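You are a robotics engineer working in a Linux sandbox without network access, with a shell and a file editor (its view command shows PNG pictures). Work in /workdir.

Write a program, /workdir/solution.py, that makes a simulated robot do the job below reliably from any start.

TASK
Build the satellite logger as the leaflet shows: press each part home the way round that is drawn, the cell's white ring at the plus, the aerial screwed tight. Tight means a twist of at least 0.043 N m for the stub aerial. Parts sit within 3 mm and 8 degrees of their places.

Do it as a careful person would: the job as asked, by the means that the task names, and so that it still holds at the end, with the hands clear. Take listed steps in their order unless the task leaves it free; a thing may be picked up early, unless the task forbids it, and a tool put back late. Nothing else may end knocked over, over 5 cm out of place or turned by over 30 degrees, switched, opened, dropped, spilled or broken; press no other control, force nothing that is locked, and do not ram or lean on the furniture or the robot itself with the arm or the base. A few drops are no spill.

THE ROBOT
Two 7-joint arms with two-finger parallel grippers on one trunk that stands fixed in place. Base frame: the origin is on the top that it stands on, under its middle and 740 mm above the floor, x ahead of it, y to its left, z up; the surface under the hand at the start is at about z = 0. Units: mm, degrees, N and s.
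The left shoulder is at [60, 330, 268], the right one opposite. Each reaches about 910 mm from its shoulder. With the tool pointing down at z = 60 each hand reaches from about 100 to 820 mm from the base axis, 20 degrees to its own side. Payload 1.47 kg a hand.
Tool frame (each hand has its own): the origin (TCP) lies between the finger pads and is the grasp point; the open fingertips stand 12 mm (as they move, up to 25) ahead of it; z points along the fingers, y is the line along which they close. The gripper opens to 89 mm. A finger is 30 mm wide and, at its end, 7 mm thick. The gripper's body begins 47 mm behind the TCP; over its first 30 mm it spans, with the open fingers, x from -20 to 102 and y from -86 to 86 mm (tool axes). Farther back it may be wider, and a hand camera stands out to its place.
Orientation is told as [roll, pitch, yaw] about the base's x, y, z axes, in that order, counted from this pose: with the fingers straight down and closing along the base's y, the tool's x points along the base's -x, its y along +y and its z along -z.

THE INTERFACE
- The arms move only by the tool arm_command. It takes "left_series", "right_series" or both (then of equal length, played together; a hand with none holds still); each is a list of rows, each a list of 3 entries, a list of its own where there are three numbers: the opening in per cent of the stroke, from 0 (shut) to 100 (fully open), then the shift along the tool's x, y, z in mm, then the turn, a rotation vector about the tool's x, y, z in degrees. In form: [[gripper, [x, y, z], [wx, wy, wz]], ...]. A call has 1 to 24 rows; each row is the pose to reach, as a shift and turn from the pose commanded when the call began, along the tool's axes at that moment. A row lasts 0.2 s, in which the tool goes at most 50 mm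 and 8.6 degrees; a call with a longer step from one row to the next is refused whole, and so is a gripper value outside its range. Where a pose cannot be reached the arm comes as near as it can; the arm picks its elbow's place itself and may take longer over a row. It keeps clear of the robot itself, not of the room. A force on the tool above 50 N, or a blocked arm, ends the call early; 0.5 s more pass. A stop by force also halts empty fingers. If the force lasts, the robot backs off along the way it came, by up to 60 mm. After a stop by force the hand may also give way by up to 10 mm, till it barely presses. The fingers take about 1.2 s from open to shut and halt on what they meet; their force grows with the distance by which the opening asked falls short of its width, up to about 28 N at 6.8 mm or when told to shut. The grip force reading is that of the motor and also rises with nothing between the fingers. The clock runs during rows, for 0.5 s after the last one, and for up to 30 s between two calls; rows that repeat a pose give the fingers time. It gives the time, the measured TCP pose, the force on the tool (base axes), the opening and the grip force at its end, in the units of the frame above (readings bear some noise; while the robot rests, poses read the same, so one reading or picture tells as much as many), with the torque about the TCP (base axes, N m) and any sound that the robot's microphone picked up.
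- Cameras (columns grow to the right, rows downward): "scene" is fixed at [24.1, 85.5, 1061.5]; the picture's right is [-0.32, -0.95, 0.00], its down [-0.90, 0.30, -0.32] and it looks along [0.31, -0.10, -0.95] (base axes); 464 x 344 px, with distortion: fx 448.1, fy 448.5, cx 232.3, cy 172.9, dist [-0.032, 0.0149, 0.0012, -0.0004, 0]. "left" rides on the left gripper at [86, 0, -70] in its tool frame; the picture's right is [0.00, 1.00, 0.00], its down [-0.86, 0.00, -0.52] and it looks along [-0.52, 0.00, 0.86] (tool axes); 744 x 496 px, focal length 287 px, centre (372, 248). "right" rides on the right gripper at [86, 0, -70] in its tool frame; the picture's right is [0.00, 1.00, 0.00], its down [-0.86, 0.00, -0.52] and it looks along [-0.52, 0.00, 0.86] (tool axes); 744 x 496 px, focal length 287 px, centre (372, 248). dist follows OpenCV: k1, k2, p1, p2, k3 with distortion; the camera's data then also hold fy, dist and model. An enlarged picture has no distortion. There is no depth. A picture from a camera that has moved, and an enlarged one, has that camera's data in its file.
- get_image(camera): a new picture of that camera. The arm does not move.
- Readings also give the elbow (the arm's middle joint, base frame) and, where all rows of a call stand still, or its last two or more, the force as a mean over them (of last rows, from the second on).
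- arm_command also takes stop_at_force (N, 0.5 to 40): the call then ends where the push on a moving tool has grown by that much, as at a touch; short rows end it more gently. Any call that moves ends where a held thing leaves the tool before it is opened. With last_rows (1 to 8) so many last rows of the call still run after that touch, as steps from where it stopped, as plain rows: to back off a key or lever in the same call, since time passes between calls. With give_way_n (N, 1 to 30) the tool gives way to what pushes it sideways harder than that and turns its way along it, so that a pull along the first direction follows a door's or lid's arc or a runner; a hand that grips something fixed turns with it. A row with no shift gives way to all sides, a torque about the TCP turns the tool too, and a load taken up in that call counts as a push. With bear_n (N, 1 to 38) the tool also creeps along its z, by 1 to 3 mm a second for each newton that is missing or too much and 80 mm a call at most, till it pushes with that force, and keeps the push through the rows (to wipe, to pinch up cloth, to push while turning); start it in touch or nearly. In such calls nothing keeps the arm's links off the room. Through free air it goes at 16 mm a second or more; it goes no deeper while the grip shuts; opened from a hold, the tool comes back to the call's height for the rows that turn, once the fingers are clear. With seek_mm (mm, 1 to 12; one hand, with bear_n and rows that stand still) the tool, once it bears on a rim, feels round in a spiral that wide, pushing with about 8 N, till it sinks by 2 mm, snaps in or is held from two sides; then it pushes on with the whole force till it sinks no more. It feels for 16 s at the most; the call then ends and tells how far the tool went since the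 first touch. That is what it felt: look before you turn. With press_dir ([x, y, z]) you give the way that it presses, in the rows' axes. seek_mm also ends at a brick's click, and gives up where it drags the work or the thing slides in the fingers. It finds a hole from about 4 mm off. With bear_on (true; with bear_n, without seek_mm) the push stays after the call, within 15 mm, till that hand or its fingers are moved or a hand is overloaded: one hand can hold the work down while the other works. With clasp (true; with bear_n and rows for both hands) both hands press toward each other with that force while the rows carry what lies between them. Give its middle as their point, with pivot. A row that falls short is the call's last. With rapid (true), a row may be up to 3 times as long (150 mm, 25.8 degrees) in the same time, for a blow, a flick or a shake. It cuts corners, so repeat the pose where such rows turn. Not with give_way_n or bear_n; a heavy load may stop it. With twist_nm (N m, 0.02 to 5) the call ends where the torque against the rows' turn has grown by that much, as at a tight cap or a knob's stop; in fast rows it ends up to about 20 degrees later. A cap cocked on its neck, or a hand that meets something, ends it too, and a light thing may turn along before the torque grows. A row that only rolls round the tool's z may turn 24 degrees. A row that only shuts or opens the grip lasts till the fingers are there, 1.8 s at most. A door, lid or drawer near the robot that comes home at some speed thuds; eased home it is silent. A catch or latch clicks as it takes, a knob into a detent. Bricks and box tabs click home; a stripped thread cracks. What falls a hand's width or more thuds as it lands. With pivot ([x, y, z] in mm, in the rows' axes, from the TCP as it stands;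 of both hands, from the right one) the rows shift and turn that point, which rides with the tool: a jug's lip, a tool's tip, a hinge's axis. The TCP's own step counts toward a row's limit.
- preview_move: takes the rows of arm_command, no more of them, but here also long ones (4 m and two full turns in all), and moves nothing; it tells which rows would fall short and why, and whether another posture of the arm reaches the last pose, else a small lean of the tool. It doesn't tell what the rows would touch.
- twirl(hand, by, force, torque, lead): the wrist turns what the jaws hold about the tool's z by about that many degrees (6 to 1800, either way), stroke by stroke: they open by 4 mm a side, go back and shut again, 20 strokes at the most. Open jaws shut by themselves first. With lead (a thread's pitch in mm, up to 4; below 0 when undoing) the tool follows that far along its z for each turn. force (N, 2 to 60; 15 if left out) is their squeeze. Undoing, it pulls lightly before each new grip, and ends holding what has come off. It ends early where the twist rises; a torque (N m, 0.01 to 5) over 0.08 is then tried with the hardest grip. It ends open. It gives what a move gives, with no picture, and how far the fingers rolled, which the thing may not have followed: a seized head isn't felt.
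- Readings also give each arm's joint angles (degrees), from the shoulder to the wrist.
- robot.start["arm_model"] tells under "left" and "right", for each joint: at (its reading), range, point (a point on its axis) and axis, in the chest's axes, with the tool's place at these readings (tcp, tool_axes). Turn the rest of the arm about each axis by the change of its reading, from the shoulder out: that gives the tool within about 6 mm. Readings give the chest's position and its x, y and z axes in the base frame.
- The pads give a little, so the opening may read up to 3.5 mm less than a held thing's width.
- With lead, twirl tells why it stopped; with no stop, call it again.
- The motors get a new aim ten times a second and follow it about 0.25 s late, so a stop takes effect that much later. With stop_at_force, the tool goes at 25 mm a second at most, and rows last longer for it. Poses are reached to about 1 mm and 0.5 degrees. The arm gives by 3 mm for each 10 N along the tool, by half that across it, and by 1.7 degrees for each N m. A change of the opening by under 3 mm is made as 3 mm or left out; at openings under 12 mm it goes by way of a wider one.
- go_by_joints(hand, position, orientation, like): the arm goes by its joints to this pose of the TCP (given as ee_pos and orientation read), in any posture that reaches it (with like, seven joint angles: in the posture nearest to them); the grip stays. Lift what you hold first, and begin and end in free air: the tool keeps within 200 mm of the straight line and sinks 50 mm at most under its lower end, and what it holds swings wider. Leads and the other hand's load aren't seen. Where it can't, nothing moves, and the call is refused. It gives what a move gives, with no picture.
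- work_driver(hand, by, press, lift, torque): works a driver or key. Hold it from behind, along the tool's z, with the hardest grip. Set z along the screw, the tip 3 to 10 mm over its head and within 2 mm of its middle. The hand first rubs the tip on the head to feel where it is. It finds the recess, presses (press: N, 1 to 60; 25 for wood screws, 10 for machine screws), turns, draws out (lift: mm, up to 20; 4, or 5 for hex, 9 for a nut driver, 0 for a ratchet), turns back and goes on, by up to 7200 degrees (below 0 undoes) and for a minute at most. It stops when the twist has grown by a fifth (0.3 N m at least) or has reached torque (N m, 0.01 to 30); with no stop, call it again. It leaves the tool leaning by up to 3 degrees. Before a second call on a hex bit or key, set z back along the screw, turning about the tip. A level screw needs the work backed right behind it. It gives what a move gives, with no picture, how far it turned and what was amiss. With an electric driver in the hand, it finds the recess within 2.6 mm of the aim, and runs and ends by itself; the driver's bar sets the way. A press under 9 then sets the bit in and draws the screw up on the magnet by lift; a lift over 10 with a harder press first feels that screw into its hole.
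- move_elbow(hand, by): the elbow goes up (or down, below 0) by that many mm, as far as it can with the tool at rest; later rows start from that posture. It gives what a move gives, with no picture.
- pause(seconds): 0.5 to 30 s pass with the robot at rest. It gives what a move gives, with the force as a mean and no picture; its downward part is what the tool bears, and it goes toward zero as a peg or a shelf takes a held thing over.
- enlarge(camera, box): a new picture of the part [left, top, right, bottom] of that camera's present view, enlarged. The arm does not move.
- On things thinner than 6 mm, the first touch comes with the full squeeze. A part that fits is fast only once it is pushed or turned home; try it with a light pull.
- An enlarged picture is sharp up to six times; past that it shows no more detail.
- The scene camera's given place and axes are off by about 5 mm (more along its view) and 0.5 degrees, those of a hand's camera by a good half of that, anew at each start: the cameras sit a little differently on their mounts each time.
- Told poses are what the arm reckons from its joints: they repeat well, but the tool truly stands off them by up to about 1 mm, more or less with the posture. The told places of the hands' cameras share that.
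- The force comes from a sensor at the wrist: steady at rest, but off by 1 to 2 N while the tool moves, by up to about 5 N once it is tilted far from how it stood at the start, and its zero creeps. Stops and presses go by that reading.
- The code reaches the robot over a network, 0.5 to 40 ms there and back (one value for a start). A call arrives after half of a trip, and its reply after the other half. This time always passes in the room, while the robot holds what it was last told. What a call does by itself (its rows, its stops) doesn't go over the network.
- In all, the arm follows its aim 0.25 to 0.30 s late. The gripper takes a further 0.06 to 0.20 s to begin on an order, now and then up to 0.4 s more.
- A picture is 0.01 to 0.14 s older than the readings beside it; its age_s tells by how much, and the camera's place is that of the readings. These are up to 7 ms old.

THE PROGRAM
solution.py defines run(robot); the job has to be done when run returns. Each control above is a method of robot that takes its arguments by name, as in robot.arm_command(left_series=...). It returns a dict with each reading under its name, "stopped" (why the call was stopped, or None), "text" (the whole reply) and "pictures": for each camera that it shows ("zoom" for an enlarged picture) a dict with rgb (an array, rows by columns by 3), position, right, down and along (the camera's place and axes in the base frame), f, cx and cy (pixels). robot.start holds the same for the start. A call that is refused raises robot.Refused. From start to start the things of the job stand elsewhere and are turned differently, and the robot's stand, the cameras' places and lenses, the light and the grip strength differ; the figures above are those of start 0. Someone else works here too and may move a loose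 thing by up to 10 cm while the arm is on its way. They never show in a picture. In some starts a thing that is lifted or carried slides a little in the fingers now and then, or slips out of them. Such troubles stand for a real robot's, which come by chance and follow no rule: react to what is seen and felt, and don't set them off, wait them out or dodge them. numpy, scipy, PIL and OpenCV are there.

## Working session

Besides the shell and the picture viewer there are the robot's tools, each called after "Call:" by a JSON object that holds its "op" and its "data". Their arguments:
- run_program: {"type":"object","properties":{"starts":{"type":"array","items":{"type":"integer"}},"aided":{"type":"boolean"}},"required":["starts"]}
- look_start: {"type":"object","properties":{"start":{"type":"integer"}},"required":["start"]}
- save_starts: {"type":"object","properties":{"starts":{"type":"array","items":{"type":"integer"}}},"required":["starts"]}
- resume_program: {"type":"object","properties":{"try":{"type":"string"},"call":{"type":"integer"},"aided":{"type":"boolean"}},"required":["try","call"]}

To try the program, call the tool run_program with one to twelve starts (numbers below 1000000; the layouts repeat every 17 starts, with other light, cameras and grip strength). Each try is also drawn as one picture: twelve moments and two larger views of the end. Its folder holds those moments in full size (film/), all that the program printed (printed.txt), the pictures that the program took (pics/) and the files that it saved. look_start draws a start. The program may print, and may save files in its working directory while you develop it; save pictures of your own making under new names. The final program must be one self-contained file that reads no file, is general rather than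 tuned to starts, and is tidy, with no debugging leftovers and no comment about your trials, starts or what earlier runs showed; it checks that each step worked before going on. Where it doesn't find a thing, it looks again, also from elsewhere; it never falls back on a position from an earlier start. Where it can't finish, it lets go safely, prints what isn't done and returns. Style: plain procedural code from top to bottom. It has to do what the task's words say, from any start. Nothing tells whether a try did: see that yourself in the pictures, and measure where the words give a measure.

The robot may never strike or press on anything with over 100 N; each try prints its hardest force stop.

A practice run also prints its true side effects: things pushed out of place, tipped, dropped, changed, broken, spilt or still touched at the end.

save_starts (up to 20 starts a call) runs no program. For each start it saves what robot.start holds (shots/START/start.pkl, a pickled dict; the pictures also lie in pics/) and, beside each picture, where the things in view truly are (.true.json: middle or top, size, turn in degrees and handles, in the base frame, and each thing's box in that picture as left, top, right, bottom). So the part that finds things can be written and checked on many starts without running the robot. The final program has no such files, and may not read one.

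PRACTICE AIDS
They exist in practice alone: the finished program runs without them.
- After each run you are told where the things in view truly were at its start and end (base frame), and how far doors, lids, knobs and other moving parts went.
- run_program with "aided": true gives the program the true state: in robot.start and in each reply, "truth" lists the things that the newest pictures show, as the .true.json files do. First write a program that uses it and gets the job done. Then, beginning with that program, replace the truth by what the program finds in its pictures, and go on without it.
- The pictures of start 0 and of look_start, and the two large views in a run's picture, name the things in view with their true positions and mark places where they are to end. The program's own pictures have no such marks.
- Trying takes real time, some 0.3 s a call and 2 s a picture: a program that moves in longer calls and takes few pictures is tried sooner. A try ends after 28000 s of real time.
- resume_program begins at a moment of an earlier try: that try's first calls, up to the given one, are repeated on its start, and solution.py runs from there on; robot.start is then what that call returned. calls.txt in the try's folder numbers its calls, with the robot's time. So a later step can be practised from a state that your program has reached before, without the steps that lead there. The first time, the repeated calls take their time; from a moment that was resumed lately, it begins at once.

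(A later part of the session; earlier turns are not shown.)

```bash
cd /workdir && cat dev/head.py dev/models.py dev/world.py dev/dbg.py dev/off.py; cat tmp/mk.py tmp/final.py tmp/d.sh tmp/seg.sh tmp/par.sh tmp/g1.py tmp/r1.py
```

```text
"""Builds the satellite logger in the order of its leaflet.

The hands' cameras survey the table and are calibrated on the carrier board. Each part is then found by
fitting a solid model of it to close views, turned upright or fetched out of a tight place if need be,
measured in the fingers, pressed into its seat by feel and checked there; the aerial is screwed down
until the wrist feels the twist. After a mishap the part is sought anew and the step is taken again.

Poses are 4 x 4 matrices in the base frame, in mm. W holds what the program knows of the workplace.
"""


# ---------------------------------------------------------------- the kit

MAT_SIZE = (280, 780)
MAT_TOP = 8.0
BOARD_TOP = 31.5
SOCKET_TOP = 9.1
# module: its place on the carrier, the size of its circuit board and the size of its socket
MODULES = {"receiver": (-30, 23, 28, 34, 23.8, 9.4), "controller": (-82, 25, 21, 52, 9.4, 44.2),
           "radio": (66, 7, 22, 32, 9.4, 26.4), "sensor": (20, 13, 17.8, 22, 16.2, 9.4),
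           "display": (-22, -39, 35.3, 33.4, 28.9, 9.4), "memory": (-82, -43, 24, 30, 21.3, 9.4),
           "charger": (82, -45, 19.7, 24.3, 18.7, 9.4), "encoder": (32, -41, 22, 30, 9.4, 21.3)}


def carrier_solids():
    """The carrier board with its sockets and their printed frames, the aerial's post and the cell's holder."""
    solids = [box("navy", 0, 0, 250, 158, -1.6, -0.03, "olive")]
    for x, y, width, depth, socket_width, socket_depth in MODULES.values():
        width, depth = np.ceil([width, depth]) + 1.7
        solids.append(box("white", x, y, socket_width, socket_depth, 0, SOCKET_TOP))
        for s in (-0.5, 0.5):
            solids += [box("silk", x + s * width, y, 0.7, depth, -0.03, 0.03),
                       box("silk", x, y + s * depth, width, 0.7, -0.03, 0.03)]
    solids += [box("green", x, 65, 19.5, 12.7, 0, SOCKET_TOP) for x in (-112, -66)]
    solids += [box("gold", 104, 21, 9.8, 9.8, 0, 7), rod("gold", 104, 21, 6.4, 7, 13.5), box("grey", 42, 59, 72.6, 25, 0, 2.5)]
    for s in (-1, 1):
        solids.append(box("grey", 42 + 35.4 * s, 59, 1.8, 25, 2.5, 19))
        solids += [box("grey", 42 + 26.2 * s, 59 + y, 16.6, 1.5, 2.5, 14.7) for y in (-11.7, 11.7)]
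    return solids


def module_solids(name, colour, fittings, thickness=1.6):
    _, _, width, depth, socket_width, socket_depth = MODULES[name]
    return [box(colour, 0, 0, width, depth, 0, thickness, colour if colour == "cream" else "olive"),
            box("black", 0, 0, socket_width - 4.2, socket_depth - 4.2, -8.3, 0)] + fittings


def part_solids():
    return {
        "terminal": [box("green", 0, 0, 16.9, 12.8, 0, 12.9), box("green", 0, 0, 15.1, 8, -7.5, 0),
                     *[rod("metal", x, 1.55, 3.9, 12.9, 13) for x in (-5.1, 0, 5.1)],
                     *[box("slate", x, -6.45, 3.3, 0.1, 2.85, 7.7) for x in (-5.1, 0, 5.1)]],
        "cell": [rod("purple", 0, 0, 18.4, -32.2, 24.5), rod("cream", 0, 0, 18.4, 24.5, 31.8)],
        "receiver": module_solids("receiver", "cream", [box("cream", 0, 2, 22, 22, 4, 8, "black", taper=0.82)]),
        "controller": module_solids("controller", "teal", [
            box("metal", 0, 24.1, 8.2, 6.7, 1.1, 4), rod("black", 0, -1.7, 7, 1.1, 2)], 1.1),
        "radio": module_solids("radio", "red", [box("metal", 0, 4.5, 16, 18, 1.6, 4.5, "red")]),
        "sensor": module_solids("sensor", "brown", [
            box("gold", 7.6, 5.2, 2.4, 10, 1.6, 1.7), box("gold", -7.6, -4.6, 2.4, 10, 1.6, 1.7),
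            box("gold", 3.2, 7.7, 3.4, 3.4, 1.6, 1.7), box("gold", -3.4, 9.3, 3, 1.5, 1.6, 1.7),
            box("gold", -3, -4.3, 1.5, 3, 1.6, 1.7)]),
        "display": module_solids("display", "blue", [
            box("glass", 0, -0.6, 34.2, 23.5, 0.9, 2.7), box("olive", 0.3, -14, 12.5, 3.4, 0.9, 1.5)], 0.9),
        "memory": module_solids("memory", "purple", [
            box("metal", 0, 5, 15, 15, 1.6, 3.6, "purple"), box("black", 0, -7, 6, 3.5, 1.6, 2.8),
            box("black", 0, 13.7, 11, 2.4, 1.6, 2.8)]),
        "charger": module_solids("charger", "teal", [
            box("metal", 0, -9.2, 6.6, 5.7, 1.6, 4.2), box("black", 4.3, 4.7, 3.6, 5, 1.6, 3)]),
        "encoder": module_solids("encoder", "yellow", [
            box("metal", 0, 0, 12, 13, 1.6, 7.6), rod("metal", 0, 0, 9.5, 7.6, 11), rod("metal", 0, 0, 6, 11, 23),
            box("black", 0, 10.5, 13, 4.8, 1.6, 5.5)]),
        "knob": [rod("mirror", 0, 0, 15.5, 0, 15.9), rod("slate", 0, 0, 13.6, 15.9, 16)],
        "aerial": [rod("gold", 0, 0, 12.4, 0, 9.2), rod("rubber", 0, 0, 12.2, 9.2, 28),
                   rod("rubber", 0, 0, 12, 27, 54, taper=0.66)]}


def gripper_solids(opening):
    """The pads, the backs of the fingers, and then the rest of the hand, in the tool's frame."""
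    tip, gap = fingertip(opening), opening / 2
    return ([box("black", 0, s * (gap + 3.5), 31, 7, tip - 39, tip) for s in (-1, 1)]
            + [box("black", 0, s * (gap + 10), 16, 6, tip - 39, tip - 6) for s in (-1, 1)]
            + [box("black", 0, s * (gap + 19), 32, 30, -60, tip - 35) for s in (-1, 1)]
            + [box("black", 4, 0, 54, max(110, opening + 104), -82, -36), box("black", -8, 0, 104, 110, -150, -80),
               box("black", 92, 0, 40, 34, -110, -78), box("black", 94, 0, 22, 34, -78, -64)])


def fingertip(opening):
    """How far the fingertips stand ahead of the TCP."""
    return np.sqrt(55 ** 2 - (opening / 2 - 8.9) ** 2) - 29.4


MAT = build([box("mat", 0, 0, *MAT_SIZE, 0, MAT_TOP)], 5)
LABEL = build([box("yellow", -127.5, -329, 14, 85, MAT_TOP - 0.1, MAT_TOP)], 20)
CARRIER = build(carrier_solids(), 1.2)
CARRIER_ROUGH = build([solid for solid in carrier_solids() if solid.colour != "silk"], 2.5)
CARRIER_FITTINGS = build(CARRIER_ROUGH.solids[1:], 20)
CARRIER_FOOT = build([box("black", 0, 0, 266, 172, -BOARD_TOP, -8)], 20)


def make_part(name, solids, held_by=0):
    """A part's model; it is gripped by one of its solids."""
    part = build(solids, 0.7)
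    part.name, part.rough, part.grip, part.round = name, build(solids, 1.2), solids[held_by], solids[0].sides > 4
    low, high = part.hull.min(0), part.hull.max(0)
    part.size, part.bounds = (high - low).max(), SimpleNamespace(middle=(low + high) / 2, half=(high - low) / 2)
    part.middle = np.average([solid.middle for solid in solids], axis=0, weights=[solid.half.prod() for solid in solids])
    return part


PARTS = {name: make_part(name, solids, int(name == "aerial")) for name, solids in part_solids().items()}
CUP = build([rod("black", 0, 0, 26.3, 0, 7.3)], 5)
# Other looks of a part, each with the tilt at which it has it: the knob mirrors the bright ceiling with whatever faces up.
GUISES = [(make_part("aerial", PARTS["aerial"].solids + CUP.solids), 0),
          (make_part("knob", [rod("mirror", 0, 0, 15.5, 0, 15.9, "metal"), PARTS["knob"].solids[1]]), 90),
          (make_part("knob", [rod("metal", 0, 0, 15.5, 0, 15.9, "mirror"), rod("hole", 0, 0, 7.6, -0.1, 0)]), 180)]
# The leaflet's steps: the part, its seat on the carrier, and how far it goes in from its first touch.
STEPS = ([("terminal", frame([x, 65, 9.8]), 7) for x in (-112, -66)]
         + [("cell", frame([42, 59, 12], turn("y", 90)), 10)]
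         + [(name, frame([*MODULES[name][:2], 10.6]), 6.8) for name in MODULES]
         + [("knob", frame([*MODULES["encoder"][:2], 22.2]), 9.5), ("aerial", frame([104, 21, 7]), 7.5)])


# ---------------------------------------------------------------- the workplace as height maps of 1 mm cells

CORNER = np.array([-250, -950])
CELLS = (1050, 1900)
TALL = 50
# The robot's feet and trunk: x, y, radius and height.
ROBOT_FEET = [(60, 330, 66, 16), (60, 330, 50, 200), (60, -330, 66, 16), (60, -330, 50, 200), (0, 0, 60, 700)]
GRID = np.dstack([*(np.indices(CELLS) + CORNER[:, None, None]), np.zeros(CELLS)]).astype(np.float32)


def cells(points):
    index = (points[..., :2] - CORNER + 0.5).astype(int)
    return index[..., 0].clip(0, CELLS[0] - 1), index[..., 1].clip(0, CELLS[1] - 1)


def window(place, radius):
    """The cells of a square round a place."""
    low, high = cells(np.asarray(place) - radius), cells(np.asarray(place) + radius)
    return np.s_[low[0]:high[0], low[1]:high[1]]


def grown(image, radius):
    return cv2.dilate(image, cv2.getStructuringElement(cv2.MORPH_ELLIPSE, (2 * radius + 1,) * 2))


def filled(shape, pixels):
    """Mask of the convex outline round some array positions (column, row)."""
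    outline = cv2.convexHull(np.round(pixels.clip(-9999, 9999) * 16).astype(np.int32))
    return cv2.fillConvexPoly(np.zeros(shape, np.uint8), outline, 1, shift=4)


def footprint(points, margin):
    """A window of cells, and the mask in it of the outline round the points."""
    area = window(points.mean(0), np.ptp(points[:, :2], axis=0).max() + margin)
    mask = filled(GRID[area].shape[:2], (points - GRID[area][0, 0])[:, 1::-1])
    return area, grown(mask, margin) > 0


def stamp(heights, model, T, margin=0):
    for solid in model.solids:
        corners = apply(T, np.vstack(corners_of(solid)))
        area, mask = footprint(corners, margin)
        heights[area] = np.maximum(heights[area], mask * corners[:, 2].max())


def map_fixed_things():
    """Heights of the mat, the leaflet, the walls, the shelf, the robot's feet and the carrier with what sits on it."""
    ahead, aside, _ = np.moveaxis(apply(np.linalg.inv(W.mat), GRID), -1, 0)
    W.floor = MAT_TOP * (within_mat(W.mat, GRID) > 0)
    behind, along, _ = np.moveaxis(apply(np.linalg.inv(W.leaflet), GRID), -1, 0)
    heights = np.maximum(W.floor, (behind * 2.25).clip(0, 270) * (np.abs(along) < 235))
    heights[(aside < -670) | (ahead > 390) | ((aside > 565) & (ahead > 45))] = 700
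    for x, y, radius, height in ROBOT_FEET:
        heights = np.maximum(heights, height * (np.hypot(GRID[..., 0] - x, GRID[..., 1] - y) < radius))
    W.fixed = heights.astype(np.float32)
    if W.carrier is not None:
        stamp(W.fixed, CARRIER_FOOT, W.carrier, 1)
        area, mask = footprint(apply(W.carrier, CARRIER_FOOT.hull), 1)
        W.floor[area][mask] = BOARD_TOP
        for part, T in [(CARRIER, np.eye(4))] + W.seated:
            stamp(W.fixed, part, W.carrier @ T)


def from_above(view, image, area, height):
    """What an image of the view shows on a level plane, cell by cell; 0 where it shows nothing."""
    camera = np.array([[view.f, 0, view.centre[0]], [0, view.f, view.centre[1]], [0, 0, 1]]) @ view.pose[:3, :3].T
    homography = camera @ np.c_[[0, 1, 0], [1, 0, 0], GRID[area][0, 0] + height * UP - view.pose[:3, 3]]
    return cv2.warpPerspective(image, homography, GRID[area].shape[1::-1], flags=cv2.INTER_LINEAR | cv2.WARP_INVERSE_MAP)


def silhouette(model, T, view, margin):
    """Mask of the model in the view, grown by a margin (mm)."""
    mask = np.zeros(view.rgb.shape[:2], np.uint8)
    for solid in model.solids:
        mask |= filled(mask.shape, project(view, apply(T, np.vstack(corners_of(solid))))[0])
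    return grown(mask, int(margin * view.f / max(project(view, T[:3, 3])[1], 50))) > 0


def carve(views, images, area, levels):
    """Heights up to which two views or more show something (1) and none shows past it (-50)."""
    heights, images = np.zeros(GRID[area].shape[:2], np.float32), np.array(images, np.float32)
    for level, following in zip(levels, levels[1:]):
        votes = sum(from_above(view, image, area, level) for view, image in zip(views, images))
        solid = cv2.morphologyEx((votes > 1.5).astype(np.uint8), cv2.MORPH_OPEN, np.ones((5, 5))) > 0
        heights[solid & ((grown(heights, int(following - level)) == level) | (level < 32))] = following
    return heights


def known(view, ignored=()):
    """Mask of what says nothing about loose things: the fingers, the carrier, the flat label."""
    things = view.blockers + [(CARRIER_ROUGH, W.carrier), (CARRIER_FOOT, W.carrier), (LABEL, W.mat), *ignored]
    return np.any([silhouette(model, T, view, 1.5) for model, T in things], axis=0)


def map_low_things(views, area, step, ignored=()):
    """Heights of the parts and nests that lie about: space is taken where no view sees the floor through it."""
    images = [np.select([known(view, ignored), likeness(view, "floor") < 0], [0, 1], -50) for view in views]
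    heights = np.minimum(carve(views, images, area, np.arange(step, 33, step)), W.floor[area] + 22) * (W.fixed[area] <= MAT_TOP)
    W.loose[area] = np.where(W.loose[area] > TALL, W.loose[area], heights)


def map_cloth(views, area):
    """Heights of a heap of cloth; its black folds say nothing."""
    images = [np.select([known(view) | (likeness(view, "black") > 0), likeness(view, "cloth") > 0], [0, 1], -50)
              for view in views]
    heights = carve(views, images, area, np.arange(16, 160, 10))
    W.loose[area] = heights * (heights > TALL) * (GRID[area][..., 0] > 130) * (W.fixed[area] <= MAT_TOP)
import pickle, time
np.set_printoptions(suppress=True, precision=2, linewidth=200)
NCALL = [0]
PICS = []
def log(*a):
    _print('[%d %.0f]' % (NCALL[0], W.readings.get('t', 0)), *[np.round(x, 2) if isinstance(x, (float, np.floating)) else x for x in a], flush=True, file=LOG)
_print = print
LOG = open('log.txt', 'w')
def print(*a):
    log('PRINT', *a)
    if 'trying again' not in str(a): _print(*a)
def st(h): return 'p %s f %s tq %s w %.1f' % (np.round(tool(h)[:3, 3], 1), np.round(force(h), 1), W.readings[h + '_wrist_torque'], width(h))
def sb(A, B): return np.round(step_between(A, B) * [1, 1, 1, 57.3, 57.3, 57.3], 1)
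def extra(r): return ' | '.join(l for l in r['text'].split('\n') if not l.startswith(('left_', 'right_', 'chest', 't:', 'stops so far', 'left joints', 'right joints')))
_call = call
LAST = []
def call(name, **a):
    try: r = _call(name, **a)
    except W.robot.Refused as e:
        log('   REFUSED', name, str(e)[:400], {k: np.round(v, 0) for k, v in a.items() if k in ('position', 'like')}, joints(a.get('hand', W.active)))
        raise
    NCALL[0] += 1
    e = extra(r) if 'pictures' not in r or not r['pictures'] else ''
    if e or r.get('stopped'): log('   !', name, str(r.get('stopped'))[:110], e[:200] if not r.get('stopped') else '')
    LAST[:] = r.get('truth') or LAST
    return r
_take = take_picture
def take_picture(hand, point=None, radius=None):
    p = _take(hand, point, radius)
    PICS.append(dict({k: v for k, v in p.items() if k not in ('fingers', 'rgb')}, tool=tool(hand), width=width(hand), call=NCALL[0], point=point, truth=[t for t in LAST if 'shirt' not in t['name']], label=getattr(W, 'label', None),
                     jpg=cv2.imencode('.png', p['rgb'])[1]))
    return p
def dump():
    import resource, os
    log('memory', resource.getrusage(resource.RUSAGE_SELF).ru_maxrss // 1024, 'cpu', time.process_time(), os.cpu_count())
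    state = {k: v for k, v in vars(W).items() if k in ('mat', 'carrier', 'leaflet', 'correction', 'gain', 'active', 'opening')}
    state['seated'] = [(p.name, s) for p, s in W.seated]
    state['loose'] = getattr(W, 'loose', np.zeros(1)).astype(np.uint8)
    pickle.dump((state, PICS), open('dump.pkl', 'wb'))
import sys; sys.path.insert(0,'/workdir/dev')
import numpy as np, cv2
import pickle, time
from scipy.spatial import ConvexHull
from sheet import sheet, rect, gam
np.set_printoptions(suppress=True, precision=2, linewidth=170)
def load(*names):
    for n in names: exec(open(f'/workdir/dev/{n}.py').read(), globals())
def cam(view): return dict(position=view.pose[:3,3], right=view.pose[:3,0], down=view.pose[:3,1], along=view.pose[:3,2], f=view.f, cx=view.centre[0], cy=view.centre[1], rgb=view.rgb)
def overlay(model,T,view,reach=0.5,crop=None,g=0.7,blockers=()):
    im=gam(view.rgb,g).copy(); f=edge_offsets(model,T,view,reach,list(blockers))
    s=1
    if crop:
        c,d=project(view,T[:3,3]+T[:3,:3]@model.hull.mean(0)); r=crop*view.f/d; s=200/r
        M=np.array([[s,0,200-s*c[0]],[0,s,200-s*c[1]]]); im=cv2.warpAffine(im,M,(400,400),flags=cv2.INTER_CUBIC)
    if f:
        px=project(view,f.points)[0]
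        if crop: px=px*s+M[:,2]
        for p,o,w in zip(px,f.offsets,f.weights):
            cv2.circle(im,(int(p[0]*16),int(p[1]*16)),16,(0,255,0) if w>0.4 and abs(o)<0.2 else (255,0,0),-1,cv2.LINE_AA,4)
    return im
def fit_dims(solids, obs, spacing, reach, free, stiff=0.5, drift=0.4, blockers=()):
    """obs: list of [T, views, drift]; free: dict solid index -> string of which among 'xywdlh' may change"""
    model=build(solids,spacing); P=6*len(solids); H=np.eye(P)/stiff**2; g=np.zeros(P)
    mask=np.array([c in free.get(i,'') for i in range(len(solids)) for c in 'xywdlh'])
    res=[]
    for ob in obs:
        T,views=ob[0],ob[1]; n=6+3*len(views); rows=[];o=[];w=[]
        if len(ob)<3: ob.append(np.zeros((len(views),3)))
        for k,v in enumerate(views):
            f=edge_offsets(model,shifted(T,ob[2][k]),v,reach,list(blockers))
            if not f: continue
            B=np.zeros((len(f.offsets),n+P)); B[:,:3]=f.normals; B[:,3:6]=np.cross(f.points-T[:3,3],f.normals); B[:,6+3*k:9+3*k]=f.normals
            nl=f.normals@T[:3,:3]
            for r,(e,m) in enumerate(zip(f.edges,nl)):
                i=int(e[12])//2; s=solids[i]; a=(e[:3]-s.middle)/s.half
                B[r,n+6*i:n+6*i+6]=[m[0],m[1],m[0]*a[0]/2,m[1]*a[1]/2,m[2]*(1-a[2])/2,m[2]*(1+a[2])/2]
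                if s.half[2]<0.3: B[r,n+6*i+4:n+6*i+6]=[0,m[2]]
                if s.sides>4: B[r,n+6*i+2]+=B[r,n+6*i+3]; B[r,n+6*i+3]=0
            rows.append(B);o.append(f.offsets);w.append(f.weights)
        if not rows: continue
        B=np.vstack(rows); B[:,n:]*=mask; o=np.concatenate(o); w=np.concatenate(w)/(1+(o/(0.45*reach))**2)**2/0.3**2
        A=(B.T*w)@B; b=(B.T*w)@o
        A[:n,:n]+=np.diag(np.r_[[1e-3]*6,[1/drift**2 if len(views)>1 else 1e6]*(n-6)]); b[6:n]-=ob[2].ravel()/drift**2
        Ai=np.linalg.inv(A[:n,:n]); H+=A[n:,n:]-A[n:,:n]@Ai@A[:n,n:]; g+=b[n:]-A[n:,:n]@Ai@b[:n]
        res.append((ob,Ai,A[:n,n:],b[:n]))
    d=np.linalg.solve(H,g)
    for ob,Ai,C,b in res:
        st=Ai@(b-C@d); ob[0]=moved(ob[0],st,np.eye(3)); ob[2]=ob[2]+st[6:].reshape(-1,3)
    for s,e in zip(solids,d.reshape(-1,6)):
        if s.half[2]<0.3: e[4]=e[5]
        if s.sides>4: e[3]=e[2]
        s.middle=s.middle+[e[0],e[1],(e[4]+e[5])/2]; s.half=s.half+[e[2]/2,e[3]/2,(e[5]-e[4])/2]
    return np.abs(d).max()
def show(solids,idx=None):
    for i,s in enumerate(solids):
        if idx is None or i in idx: print(i,s.colour,'rod' if s.sides>4 else 'box',np.round([s.middle[0],s.middle[1],2*s.half[0],2*s.half[1],s.middle[2]-s.half[2],s.middle[2]+s.half[2]],2))
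def restore(run,start):
    state,pics=pickle.load(open(f'/workdir/runs/{run}_start{start}/dump.pkl','rb'))
    W.robot=SimpleNamespace(start=pickle.load(open(f'/workdir/shots/{start%17}/start.pkl','rb'))); W.readings=dict(W.robot.start)
    vars(W).update(state); W.loose=W.loose.astype(np.float32); W.seated=[]; W.failed=[]; W.looks=[]; W.taken=[]; W.shifts=0; W.way_back={}; map_fixed_things(); W.barred={h:[] for h in HANDS}; W.parked={h:limbs(h,posture(h,parking_pose(h))) for h in HANDS}
    for p in pics: p['rgb']=cv2.imdecode(p['jpg'],1); p['fingers']=(gripper(round(p['width'])),p['tool'])
    return pics
def ALL(*more): load('kin','vis','models','world','mot','plan','eye',*more)
def heat(area=None):
    area=area or np.s_[230:830,int(W.mat[1,3]+950-620):int(W.mat[1,3]+950+560)]
    return cv2.applyColorMap((np.sqrt(np.maximum(W.loose,W.fixed*(W.fixed>8))[area]/170).clip(0,1)*255).astype(np.uint8)[::-1,::-1],cv2.COLORMAP_TURBO)[...,::-1]
import sys, pickle, numpy as np
args=sys.argv[1:]; state=''
if args and args[0].startswith('runs/'):
    name,_,done=args.pop(0).partition(':')
    st=pickle.load(open(f'/workdir/{name}/dump.pkl','rb'))[0]; st.pop('loose'); st.pop('seated',0); st.pop('parked',0)
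    np.set_printoptions(precision=6,threshold=100000)
    state='\narray=np.array\nSTATE='+repr(st)+f'\nDONE={done or 0}\n'
names=['kin','vis','models','world','mot','plan','eye']+args
open('/workdir/solution.py','w').write(''.join(open(f'/workdir/dev/{n}.py').read() for n in names)+state)
import re
names=['head','kin','vis','models','world','mot','plan','eye','find','job']
s=''.join(open(f'/workdir/dev/{n}.py').read() for n in names)
s=''.join(l for l in s.splitlines(True) if not l.lstrip().startswith('log('))
s=s.replace('    finally:\n        dump()\n','').replace('in STEPS[len(W.seated):]:\n','in STEPS:\n')
open('/workdir/solution.py','w').write(s)
#!/bin/bash
# story of a run in brief: tmp/d.sh 042_start89 FROM TO
awk -v a=${2:-0} -v b=${3:-99999} '{n=substr($1,2)+0} n>=a&&n<=b' /workdir/runs/$1/log.txt | grep -E "PRINT|TEST|plan|inspect|survey|DONE|  ! .*(stopped|reach)" | grep -v "test drop" | python3 -c "
import sys,re
for l in sys.stdin:
    l=re.sub(r'^\[(\d+) \d+\]',r'\1',l.strip()); l=re.sub(r'(\d)\.\d+(?=[ \]])',lambda m:m[0] if 0 else m[0],l)
    l=re.sub(r'\[([^\]]*)\]',lambda m:'['+' '.join(str(round(float(x))) for x in m[1].split())+']',l)
    l=re.sub(r'survey.*','SURVEY',l); l=re.sub(r'inspect \w+ \[[^\]]*\]','see',l); l=re.sub(r'(tilt|lean) (\d+)\.\d+',r'\1 \2',l)
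    print(re.sub(' +',' ',l.replace('; trying again','').replace('PRINT ','').replace('share ',''))[:110],end=' | ' if 'DONE' not in l and 'TEST' not in l else '\n')
print()"
#!/bin/bash
# tmp/seg.sh RUN_startS from to [exclude] [width]
awk -v a=$2 -v b=$3 '{n=substr($1,2)+0} n>=a&&n<=b' /workdir/runs/$1/log.txt | grep -vE "${4:-press|eased|\] carrier}" | sed -E 's/ +/ /g; s/\[ /[/g; s/; trying again//' | cut -c1-${5:-140}
#!/bin/bash
# run a test on both halves of the layouts: tmp/par.sh tmp/g1.py args
export OMP_NUM_THREADS=1 OPENBLAS_NUM_THREADS=1; f=$1; shift
python3 $f 0 "$@" > tmp/o0.txt 2>&1 & python3 $f 1 "$@" > tmp/o1.txt 2>&1; wait; cat tmp/o0.txt tmp/o1.txt | sort -n -s -k1,1
exec(open('dev/set.py').read())
mode=sys.argv[2]; only=sys.argv[3:]; R={}
for k in range(int(sys.argv[1]),17,2):
    out=[]
    for n,t,ps in layout(k):
        c=np.array(t['centre']); part=PARTS[n]; tag='%s%s'%(n[:4],'T'*int(W.floor[cells(c)]<1))
        if not only or n in only:
            if 'r' in mode:
                r=sightings(part,False); b=[(i,round(np.linalg.norm((p-c)[:2]))) for i,p in enumerate(r) if np.linalg.norm((p-c)[:2])<20][:1]
                if not b or b[0][0]>(n=='terminal') or b[0][1]>6: out.append(f'{tag} rank{b}')
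            if 'f' in mode:
                V=[view_of(p) for p in ps[-3:]]; g=c+[2,-2,0]; g[2]=W.floor[cells(g)]
                cs=0;_,T,sh=fit(part,V,g,np.clip(0.6*part.size,12,26)); mid=apply(T,(part.hull.min(0)+part.hull.max(0))/2)
                yaw=np.degrees(np.arctan2(T[1,0],T[0,0])); tilt=angle_between(T[:3,2],UP)
                bad=np.linalg.norm(mid-c)>4 or (not part.round and (abs(tilt-t['tilt'])>8 or (abs((yaw-t['yaw']+180)%360-180)>10 and abs(T[2,0])<0.8)))
                R[k,n,tuple(c)]=(T,sh,cs,bad)
                if bad or sh<0.68: out.append('%s %.2f%s'%(tag,sh,' BAD(%.0f,%.0f/%d,%.0f)'%(np.linalg.norm(mid-c),tilt,t['tilt'],(yaw-t['yaw']+180)%360-180) if bad else ''))
        if n!='terminal' or out is None: W.taken.append(c)
        else: TT=globals().setdefault('TT',[]); TT.append(c); W.taken+=TT[-2:] if len(TT)%2==0 else []
    print(k,', '.join(out),flush=True)
if 'f' in mode and not only: pickle.dump(R,open(f'tmp/fits{sys.argv[1]}.pkl','wb'))
# re-fits all the inspections of some runs with the present code
exec(open('dev/off.py').read()); ALL('find')
import re
def log(*a): pass
half=int(sys.argv[1]); k=0
for spec in sys.argv[2:]:
    run,start,lo,hi=spec.split(':'); pics=restore(run,int(start)); done=0
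    for l in open(f'runs/{run}_start{start}/log.txt'):
        done+=' DONE ' in l
        m=re.match(r'\[(\d+) \d+\] inspect (\w+) \[([^\]]*)\] \[([^\]]*)\] (?:share|evidence) (\S+) (\S+)',l)
        if not m or not int(lo)<=int(m[1])<=int(hi): continue
        k+=1
        if k%2!=half: continue
        W.seated=[(PARTS[n],s) for n,s,_ in STEPS[:done]] if run>'042' else [(PARTS[n],s) for n,s,_ in [s for s in STEPS if s[0] in ('controller','encoder','knob','aerial')][:done]]
        map_fixed_things()
        V=[view_of(p) for p in pics if p['call']<=int(m[1])][-3:] if 0 else [view_of(p) for p in [p for p in pics if p['call']<=int(m[1])][-3:]]
        part=PARTS[m[2]]; place=np.array(m[3].split(),float); t=time.time()
        _,P,ev=fit(part,V,place,np.clip(0.6*part.size,12,26) if place[2]<60 else 32); mid=apply(P,part.middle); t=time.time()-t
        R=[]
        if 0.52<ev<0.7 and not mounted(mid):
            for n in {n for n,_,_ in STEPS[len(W.seated):]}-{part.name}:
                r,Q,e=fit(PARTS[n],V,mid,14); R.append((round(e,2),n[:4],round(np.linalg.norm(apply(Q,r.middle)-mid))))
        print(m[1],start,m[2],np.round(mid),'old',m[5],m[6],'new %.2f tilt %d'%(ev,angle_between(P[:3,2],UP)),'%.1fs'%t,sorted(R)[::-1][:2],flush=True)
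```

```bash
cd /workdir && cat dev/vis.py && cat dev/set.py
```

```text
# ---------------------------------------------------------------- solid models

def box(colour, x, y, width, depth, low, high, rim=None, sides=4, taper=1.0):
    """An upright box; rim is the colour of its sides where that differs."""
    return SimpleNamespace(colour=colour, rim=rim or colour, sides=sides, taper=taper,
                           middle=np.array([x, y, (low + high) / 2]), half=np.array([width, depth, high - low]) / 2)


def rod(colour, x, y, diameter, low, high, rim=None, taper=1.0):
    return box(colour, x, y, diameter, diameter, low, high, rim, 24, taper)


def corners_of(solid):
    """The lower and the upper corners of a solid."""
    angles = np.arange(solid.sides) * 2 * np.pi / solid.sides
    ring = np.array([[1, -1], [1, 1], [-1, 1], [-1, -1]]) if solid.sides == 4 else np.c_[np.cos(angles), np.sin(angles)]
    return [solid.middle + solid.half * np.c_[ring * scale, np.full(solid.sides, z)]
            for scale, z in ((1, -1), (solid.taper, 1))]


def unit(vectors):
    return vectors / (np.linalg.norm(vectors, axis=-1, keepdims=True) + 1e-12)


def spread(length, spacing):
    count = max(1, int(round(length / spacing)))
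    return (np.arange(count) + 0.5) / count


def build(solids, spacing):
    """A model: the planes of each solid, and sample points along the edges and on the faces.

    An edge row holds the point, the direction, the normals of both faces and their colour numbers.
    A face row holds the point, the normal, the area and the colour number.
    """
    planes, edges, faces = [], [], []
    for index, solid in enumerate(solids):
        cap, rim, height = 2 * index, 2 * index + 1, 2 * solid.half[2]
        lower, upper = corners_of(solid)
        normals = unit(np.cross(np.roll(lower, -1, axis=0) - lower, upper - lower))
        planes.append((np.vstack([normals, UP, -UP]), np.r_[(normals * lower).sum(1), upper[0, 2], -lower[0, 2]] - 0.01))
        for k, normal in enumerate(normals):
            following = (k + 1) % solid.sides
            for ring, out in ((upper, UP), (lower, -UP)):
                side = ring[following] - ring[k]
                length = np.linalg.norm(side)
                edges += [np.r_[ring[k] + t * side, unit(side), normal, out, rim, cap] for t in spread(length, spacing)]
            if height > 1:
                rise = upper[k] - lower[k]
                edges += [np.r_[lower[k] + t * rise, unit(rise), normal, normals[k - 1], rim, rim]
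                          for t in spread(height, spacing)]
                points = [lower[k] + t * rise + s * side * (1 + t * (solid.taper - 1))
                          for s in spread(length, 2 * spacing) for t in spread(height, 2 * spacing)]
                faces += [np.r_[point, normal, length * height / len(points), rim] for point in points]
        xs, ys = (2 * spread(2 * half, 2 * spacing) - 1 for half in solid.half[:2])
        for scale, z in ((1, -1), (solid.taper, 1)):
            area = 4 * solid.half[0] * solid.half[1] * scale ** 2 / len(xs) / len(ys)
            faces += [np.r_[solid.middle + solid.half * (x * scale, y * scale, z), z * UP, area, cap]
                      for x in xs for y in ys if solid.sides == 4 or np.hypot(x, y) < 1]
    corners = np.vstack([ring for solid in solids for ring in corners_of(solid)])
    model = SimpleNamespace(solids=solids, planes=planes, edges=np.array(edges), faces=np.array(faces),
                            colours=np.array([(solid.colour, solid.rim) for solid in solids]).ravel(),
                            hull=corners[ConvexHull(corners).vertices])
    model.faces = model.faces[~hidden(model, model.faces[:, :3], model.faces[:, :3] + 0.3 * model.faces[:, 3:6])]
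    return model


def hidden(model, points, eye):
    """Which of the points a solid of the model hides from the eye."""
    result = np.zeros(len(points), bool)
    for normal, offset in model.planes:
        rate = (eye - points) @ normal.T
        rate[np.abs(rate) < 1e-9] = 1e-9
        t = (offset - points @ normal.T) / rate
        first = np.where(rate < 0, t, 0).max(1).clip(0)
        result |= np.where(rate > 0, t, 1).min(1).clip(None, 1) > first
    return result


# ---------------------------------------------------------------- pictures

def project(view, points):
    """Array positions (column, row) and depths of points in the base frame."""
    local = (points - view.pose[:3, 3]) @ view.pose[:3, :3]
    depth = np.maximum(local[..., 2], 1e-3)
    return view.f * local[..., :2] / depth[..., None] + view.centre, depth


def inside(view, pixels, margin=0):
    rows, columns = view.rgb.shape[:2]
    return (pixels >= margin).all(-1) & (pixels[..., 0] <= columns - 1 - margin) & (pixels[..., 1] <= rows - 1 - margin)


def sample(image, pixels, mode=cv2.INTER_LINEAR):
    return cv2.remap(image, pixels.astype(np.float32), None, mode, borderMode=cv2.BORDER_REPLICATE)


def blocked(view, points, blockers):
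    """Which of the points other things (pairs of model and pose) hide in the view."""
    result = np.zeros(len(points), bool)
    for model, T in blockers:
        back = np.linalg.inv(T)
        result |= hidden(model, apply(back, points), apply(back, view.pose[:3, 3]))
    return result


def edge_offsets(model, T, view, reach, blockers):
    """How far the picture's edges lie from the outlines of the model's colours, in mm across the view."""
    eye = apply(np.linalg.inv(T), view.pose[:3, 3])
    edges = model.edges
    first, second = (((eye - edges[:, :3]) * edges[:, k:k + 3]).sum(1) > 0 for k in (6, 9))
    colours = model.colours[edges[:, 12:14].astype(int)]
    pixels, depth = project(view, apply(T, edges[:, :3]))
    keep = (first != second) | (first & (colours[:, 0] != colours[:, 1]))
    keep &= inside(view, pixels, 3 + reach * view.f / np.median(depth))
    keep[keep] = ~hidden(model, edges[keep, :3], eye) & ~blocked(view, apply(T, edges[keep, :3]), view.blockers + blockers)
    if not keep.any():
        return None
    edges, second, colours = edges[keep], second[keep], np.where(second, colours[:, 1], colours[:, 0])[keep]
    normals = unit(np.cross(edges[:, 3:6], eye - edges[:, :3]))
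    outward = (normals * np.where(second[:, None], edges[:, 6:9], edges[:, 9:12])).sum(1)
    normals = (normals * np.sign(outward)[:, None]) @ T[:3, :3].T
    points, steps = apply(T, edges[:, :3]), np.linspace(-1.25, 1.25, 31) * reach
    lines = points[:, None] + steps[:, None] * normals[:, None]
    pixels = project(view, lines)[0]
    way = unit(pixels[:, -1:] - pixels[:, :1])
    slope = sample(view.slopes[0], pixels) * way[..., :1] + sample(view.slopes[1], pixels) * way[..., 1:]
    strength, fitting = np.sqrt((slope ** 2).mean(2)), np.ones(lines.shape[:2])
    for colour in set(colours):
        rows, aside = colours == colour, 0.6 * normals[colours == colour, None]
        if colour in SHADE:
            strength[rows] = (-SHADE[colour] * slope[rows].mean(2)).clip(0)
        else:
            fitting[rows] += (lookup(view, colour, lines[rows] - aside) - lookup(view, colour, lines[rows] + aside)).clip(-0.7)
    left, peak, right = strength[:, :-2], strength[:, 1:-1], strength[:, 2:]
    merit = np.sqrt(peak) * ((peak > left) & (peak >= right)) * (fitting * np.exp(-(steps / reach) ** 2))[:, 1:-1]
    rows, best = np.arange(len(edges)), merit.argmax(1)
    left, peak, right = left[rows, best], peak[rows, best], right[rows, best]
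    fine = (right - left) / np.maximum(2 * (2 * peak - left - right), 1e-6)
    offsets = steps[1:-1][best] + fine.clip(-0.5, 0.5) * (steps[1] - steps[0])
    weights = (merit.max(1) > 0) * peak ** 2 / (peak ** 2 + 9)
    return SimpleNamespace(edges=edges, points=points, normals=normals, offsets=offsets, weights=weights)


def moved(T, step, axes):
    """T shifted, and turned about its own origin, along the given axes."""
    return frame(T[:3, 3] + axes @ step[:3], Rotation.from_rotvec(axes @ step[3:6]).as_matrix() @ T[:3, :3])


def refine(model, T, views, reaches, freedom=(20, 20, 20, 30, 30, 30), axes=np.eye(3), blockers=()):
    """Pose at which the model's outlines lie on the edges in the views, and the share of them that do.

    freedom is how far (mm, degrees) the pose is expected to differ from T along the axes.
    All outlines may also swell or shrink a little together, and each of several views may shift
    a little by itself, as the arm's readings do.
    """
    prior = T
    stiffness = 1 / np.r_[freedom[:3], np.radians(freedom[3:]), 0.06, [0.3 if len(views) > 1 else 1e-3] * 3 * len(views)] ** 2
    drift, share = np.zeros((len(views), 3)), 0.0
    for reach in reaches:
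        blocks, offsets, weights = [], [], []
        for k, view in enumerate(views):
            found = edge_offsets(model, shifted(T, drift[k]), view, reach, list(blockers))
            if found:
                block = np.zeros((len(found.offsets), len(stiffness)))
                block[:, :3] = found.normals @ axes
                block[:, 3:6] = np.cross(found.points - T[:3, 3], found.normals) @ axes
                block[:, 6] = 1
                block[:, 7 + 3 * k:10 + 3 * k] = found.normals
                blocks.append(block)
                offsets.append(found.offsets)
                weights.append(found.weights)
        if not blocks:
            return T, 0.0
        J, offsets, weights = np.vstack(blocks), np.concatenate(offsets), np.concatenate(weights)
        spin = Rotation.from_matrix(T[:3, :3] @ prior[:3, :3].T).as_rotvec()
        so_far = np.r_[(T[:3, 3] - prior[:3, 3]) @ axes, spin @ axes, 0, drift.ravel()]
        step = np.zeros(len(stiffness))
        for tolerance in (0.7, 0.5, 0.35, 0.25, 0.25):
            w = weights / (1 + ((offsets - J @ step) / (tolerance * reach)) ** 2) ** 2 / max(0.4, reach / 2) ** 2
            step = np.linalg.solve((J.T * w) @ J + np.diag(stiffness), (J.T * w) @ offsets - stiffness * so_far)
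        T, drift = moved(T, step, axes), drift + step[7:].reshape(-1, 3)
        share = float(np.mean(weights * (np.abs(offsets - J @ step) < 0.4 * reach)))
    return T, share


SHADE = {"white": 1, "silk": 1, "black": -1, "slate": -1, "hole": -1}
PALETTE = {"mat": (125, 145, 158), "table": (175, 171, 160), "navy": (8, 26, 48), "cloth": (35, 85, 135),
           "green": (35, 125, 55), "teal": (35, 122, 84), "red": (150, 18, 4), "purple": (90, 22, 122),
           "blue": (12, 72, 145), "yellow": (140, 110, 4), "gold": (210, 170, 40), "brown": (62, 52, 36),
           "black": (24, 19, 13), "olive": (85, 75, 30), "grey": (55, 48, 42), "slate": (80, 77, 74),
           "metal": (200, 196, 188), "cream": (215, 205, 185), "white": (200, 195, 180)}


def colour_tables():
    """For each colour, how much (-1 to 1) a pixel value speaks for it: over the table, over either, over the mat."""
    density = {}
    for name, rgb in PALETTE.items():
        matt = name in ("mat", "table")
        shade, glare = np.meshgrid(np.linspace(0.3, 1.5, 49), np.r_[0, np.geomspace(0.002, 0.02 if matt else 0.35, 30)])
        weight = np.exp(-((shade - 1.05) / 0.36) ** 2) + 0.04 if matt else np.exp(-((shade - 0.95) / 0.45) ** 2)
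        weight *= np.where(glare == 0, 25, 1)
        pixels = 255 * ((shade[..., None] * rgb / 255) ** 2.2 + glare[..., None]).clip(0, 0.999) ** (1 / 2.2)
        counts = np.histogramdd(pixels.reshape(-1, 3), 43, [(0, 258)] * 3, weights=weight.ravel())[0]
        density[name] = gaussian_filter(counts / counts.sum(), 0.9 if matt else 1.3).ravel()
    for name, pads in (("teal", "metal"), ("brown", "gold"), ("blue", "gold")):
        density[name] = 0.65 * density[name] + 0.25 * density["metal"] + 0.05 * (density[pads] + density["black"])
    density["olive"] = 0.8 * density["olive"] + 0.1 * (density["table"] + density["black"])
    density["glass"] = 0.6 * density["black"] + 0.2 * (density["grey"] + density["metal"])
    density["slate"] += density["black"]
    anything = 1 / 43 ** 3
    floor = np.array([share * density["mat"] + (1 - share) * density["table"] for share in (0.02, 0.5, 0.98)])
    tables = {"floor": np.tanh(np.log((floor + 0.01 * anything) / (2 * anything + 0.5 * density["black"])))}
    for name, own in density.items():
        rest = 0.15 * anything + sum(0.08 * density[dark] for dark in ("black", "navy", "cloth") if dark != name)
        rest = rest + (floor if name != "mat" else 0 * floor + density["table"] + anything)
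        tables[name] = (own - rest) / (own + rest)
    tables["rubber"], tables["mirror"] = tables["black"], -0.5 * tables["black"].clip(0)
    return {name: table.astype(np.float32).ravel() for name, table in tables.items()}


TABLES = colour_tables()


def white_balance(images):
    """Gains that bring the table and the mat to their colours; under any cast the mat is bluer by a fixed step."""
    pixels = np.vstack([image[::6, ::6].reshape(-1, 3) for image in images]).astype(float)
    pixels = pixels[(pixels.min(1) > 50) & (pixels.max(1) < 250)]
    blueness = np.log(pixels[:, 2] / pixels[:, 0])
    groups = ([np.abs(blueness - level - step) < 0.05 for step in (0, 0.32)] for level in np.arange(-0.9, 0.7, 0.01))
    table, mat = max(groups, key=lambda pair: pair[0].sum() * pair[1].sum())
    ratio = np.vstack([PALETTE["table"] / pixels[table], PALETTE["mat"] / pixels[mat]])
    return np.median(ratio / ratio[:, 1:2], axis=0) * np.median(ratio[:, 1])


def make_view(picture, correction=np.eye(4), gain=1.0, mat=None, blockers=()):
    """A picture with its camera's corrected pose, its gradients and the colour bin of each pixel."""
    axes = np.c_[picture["right"], picture["down"], picture["along"]]
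    told = frame(picture["position"], Rotation.from_matrix(axes).as_matrix())
    smooth = cv2.GaussianBlur(picture["rgb"].astype(np.float32), (0, 0), 0.9)
    view = SimpleNamespace(rgb=picture["rgb"], f=picture["f"], centre=np.array([picture["cx"], picture["cy"]]) - 0.5,
                           told=told, pose=told @ correction, blockers=list(blockers), maps={},
                           slopes=[cv2.Sobel(smooth, -1, dx, 1 - dx, scale=1 / 8) for dx in (1, 0)])
    ground = 1
    if mat is not None:
        rows, columns = np.indices(smooth.shape[:2])
        rays = np.dstack([columns - view.centre[0], rows - view.centre[1], 0 * rows + view.f]) @ view.pose[:3, :3].T
        points = view.pose[:3, 3] + rays * (view.pose[2, 3] - MAT_TOP / 2) / np.maximum(-rays[..., 2:], 1)
        ground = np.digitize(within_mat(mat, points), (-6, 6))
    view.balanced = (smooth * gain).clip(0, 255).astype(np.uint8)
    view.bins = (view.balanced // 6 @ np.array([43 * 43, 43, 1]) + ground * 43 ** 3).astype(np.int32)
    return view


def within_mat(mat, points):
    """How far (mm) the points lie inside the mat's outline."""
    return (np.array(MAT_SIZE) / 2 - np.abs(apply(np.linalg.inv(mat), points)[..., :2])).min(-1)


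def likeness(view, colour):
    """Image of how much each pixel speaks for the colour."""
    if colour not in view.maps:
        view.maps[colour] = TABLES[colour][view.bins]
    return view.maps[colour]


def lookup(view, colour, points):
    """The likeness at the places of a 2-D array of points; 0 outside the picture."""
    pixels = project(view, points)[0].clip(-9, 2000).astype(np.float32)
    return cv2.remap(likeness(view, colour), pixels, None, cv2.INTER_LINEAR)


# ---------------------------------------------------------------- finding a model's pose

def visible_faces(model, T, view):
    """For each colour, the model's face points that the view shows and the areas that they cover in it."""
    eye = apply(np.linalg.inv(T), view.pose[:3, 3])
    faces = model.faces[model.faces[:, 3:6] @ eye > 0]
    faces = faces[~hidden(model, faces[:, :3], eye) & ~blocked(view, apply(T, faces[:, :3]), view.blockers)]
    colours = model.colours[faces[:, 7].astype(int)]
    areas = faces[:, 6] * (faces[:, 3:6] @ eye) / np.linalg.norm(eye)
    return [(colour, faces[colours == colour], areas[colours == colour]) for colour in sorted(set(colours) & set(TABLES))]


def agreement(model, poses, views):
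    """For each of some poses near the first, the area (mm2) of the model whose colours the views confirm."""
    poses, score = np.array(poses), np.zeros(len(poses))
    for view in views:
        sight = unit(np.einsum("kji,kj->ki", poses[:, :3, :3], view.pose[:3, 3] - poses[:, :3, 3]))
        for colour, faces, _ in visible_faces(model, poses[0], view):
            points = faces[:, :3] @ poses[:, :3, :3].transpose(0, 2, 1) + poses[:, None, :3, 3]
            score += (lookup(view, colour, points) * (sight @ faces[:, 3:6].T).clip(0)) @ faces[:, 6]
    return score / len(views)


def search(model, views, place, lifts, turns, cell, radius):
    """For each rotation, the best pose of the model standing within radius of a place; the best come first."""
    size = next_fast_len(int(2 * (radius + np.ptp(model.hull, axis=0).max() * 0.7) / cell), real=True)
    plane = place[2] + np.mean(lifts) + np.ptp(model.hull[:, 2]) / 2
    steps = ((np.arange(3 * size) - 1) / 3 - size // 2) * cell
    grid = np.dstack(np.broadcast_arrays(place[0] + steps[:, None], place[1] + steps[None], plane))
    spectra = [{colour: rfft2(cv2.resize(lookup(view, colour, grid), (size, size), interpolation=cv2.INTER_AREA))
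                for colour in set(model.colours) & set(TABLES)} for view in views]
    waves = np.dstack(np.meshgrid(np.fft.fftfreq(size), np.fft.rfftfreq(size), indexing="ij"))
    rays = np.array([(place[0], place[1], plane) - view.pose[:3, 3] for view in views])
    parallax = np.array([[np.exp(-2j * np.pi * waves @ ray[:2] / ray[2] * height / cell) for ray in rays] for height in lifts])
    shifts = (np.arange(size) - size // 2) * cell
    outside = np.hypot(shifts[:, None], shifts[None]) > radius
    found = []
    for R in turns:
        hull = model.hull @ R.T
        T = frame(place - np.r_[hull[:, :2].mean(0), hull[:, 2].min()], R)
        products = np.zeros(parallax.shape[1:], complex)
        for k, (view, spectrum) in enumerate(zip(views, spectra)):
            eye = view.pose[:3, 3]
            for colour, faces, areas in visible_faces(model, T, view):
                ray = apply(T, faces[:, :3]) - eye
                index = np.round((eye[:2] + ray[:, :2] * (plane - eye[2]) / ray[:, 2:] - place[:2]) / cell).astype(int)
                template = np.bincount(index % size @ [size, 1], areas, size * size).reshape(size, size)
                products[k] += spectrum[colour] * rfft2(template).conj()
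        scores = np.where(outside, -np.inf, irfft2((parallax * products).sum(1), (size, size)))
        k, i, j = np.unravel_index(scores.argmax(), scores.shape)
        found.append((scores.max() / len(views), shifted(T, [shifts[i], shifts[j], lifts[k]])))
    return sorted(found, key=lambda entry: -entry[0])


def polish(model, T, views, scatter, rounds=6):
    """The pose near T whose colours agree best, by rounds of random trials; scatter is in mm and degrees."""
    random, scatter = np.random.default_rng(0), np.r_[scatter[:3], np.radians(scatter[3:])]
    for _ in range(rounds):
        steps = random.normal(size=(120, 6)) * scatter
        steps[0] = 0
        poses = np.tile(T, (len(steps), 1, 1))
        poses[:, :3, :3] = Rotation.from_rotvec(steps[:, 3:]).as_matrix() @ T[:3, :3]
        poses[:, :3, 3] += steps[:, :3]
        best = steps[np.argsort(-agreement(model, poses, views))[:12]]
        T, scatter = moved(T, best.mean(0), np.eye(3)), 0.3 * scatter + 0.7 * np.sqrt((best ** 2).mean(0))
    return T
exec(open('/workdir/dev/off.py').read()); ALL('find')
import glob
def log(*a): pass
def short(n): return ([k for k in ('controller','display','receiver','sensor','memory','radio','charg','encoder','terminal','knob','aerial','cell') if k in n] or [''])[0].replace('charg','charger')
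def layout(k):
    """restores layout k; gives [(name, truth, pictures)] in the order of the steps"""
    s=34+k; run=glob.glob(f'/workdir/runs/03[567]_start{s}')[0].split('/')[-1][:3]
    pics=restore(run,s); n=[i for i,p in enumerate(pics) if p['point'] is None]
    W.views=[view_of(pics[i]) for i in n]; items={}
    for p in pics:
        if p['label']: items.setdefault(str(p['label']),(short(p['label']['name']),p['label'],[]))[2].append(p)
    return sorted(items.values(),key=lambda it:list(PARTS).index(it[0]))
def scenes(k):
    """yields (part, pose, seat) step by step with the maps as they would be"""
    S=pickle.load(open(f'/workdir/tmp/scenes{k%2}.pkl','rb'))[k]; s=34+k
    restore(glob.glob(f'/workdir/runs/03[567]_start{s}')[0].split('/')[-1][:3],s); W.active="left"; W.loose=S[0].astype(np.float32); S=S[1:]
    for (n,T,c,patch),(name,seat,entry) in zip(S,STEPS):
        assert n==name
        W.loose[window(c,45)]=patch; W.shifts=0; W.failed=[]
        yield PARTS[n],T,W.carrier@seat
        W.seated.append((PARTS[n],seat)); map_fixed_things()
```

```bash
cd /workdir && ls runs/045_start1004 && ls runs/045_start1004/pics | wc -l && cat runs/045_start1004/printed.txt && tail -5 runs/045_start1004/calls.txt && grep -nE "get_image|enlarge" runs/045_start1004/calls.txt | head -150 | cut -c1-110 | awk 'NR>30' | head -40
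```

```text
calls.txt
film
film.png
pics
printed.txt
solution.py
348
terminal: the fingers did not close on it; trying again
Stopped: the receiver is nowhere to be seen. Not done: receiver, controller, radio, sensor, display, memory, charger, encoder, knob, aerial
735 1481.3 s go_by_joints
736 1483.9 s arm_command
737 1483.9 s enlarge
738 1491.4 s arm_command
739 1493.4 s arm_command
169:169 328.4 s enlarge
187:187 353.6 s enlarge
190:190 357.3 s enlarge
193:193 362.7 s enlarge
197:197 374.5 s get_image
200:200 380.2 s get_image
203:203 384.0 s get_image
206:206 388.5 s get_image
213:213 403.3 s get_image
216:216 407.4 s get_image
219:219 411.1 s get_image
222:222 416.9 s get_image
225:225 443.3 s enlarge
228:228 447.2 s enlarge
231:231 452.8 s enlarge
236:236 465.3 s enlarge
249:249 482.8 s enlarge
266:266 502.6 s enlarge
269:269 507.9 s enlarge
272:272 511.4 s enlarge
276:276 520.9 s enlarge
288:288 535.7 s enlarge
302:302 548.3 s enlarge
321:321 564.6 s enlarge
326:326 576.5 s enlarge
329:329 580.1 s enlarge
332:332 583.7 s enlarge
336:336 592.3 s enlarge
345:345 604.8 s enlarge
362:362 620.1 s enlarge
368:368 640.6 s enlarge
371:371 644.5 s enlarge
374:374 650.1 s enlarge
377:377 660.2 s enlarge
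380:380 665.7 s enlarge
383:383 669.6 s enlarge
386:386 680.4 s enlarge
389:389 686.1 s enlarge
392:392 690.0 s enlarge
395:395 701.6 s enlarge
```

```bash
cd /workdir && python3 tmp/mk.py find dbg job && wc -l solution.py
```

```text
1854 solution.py
```

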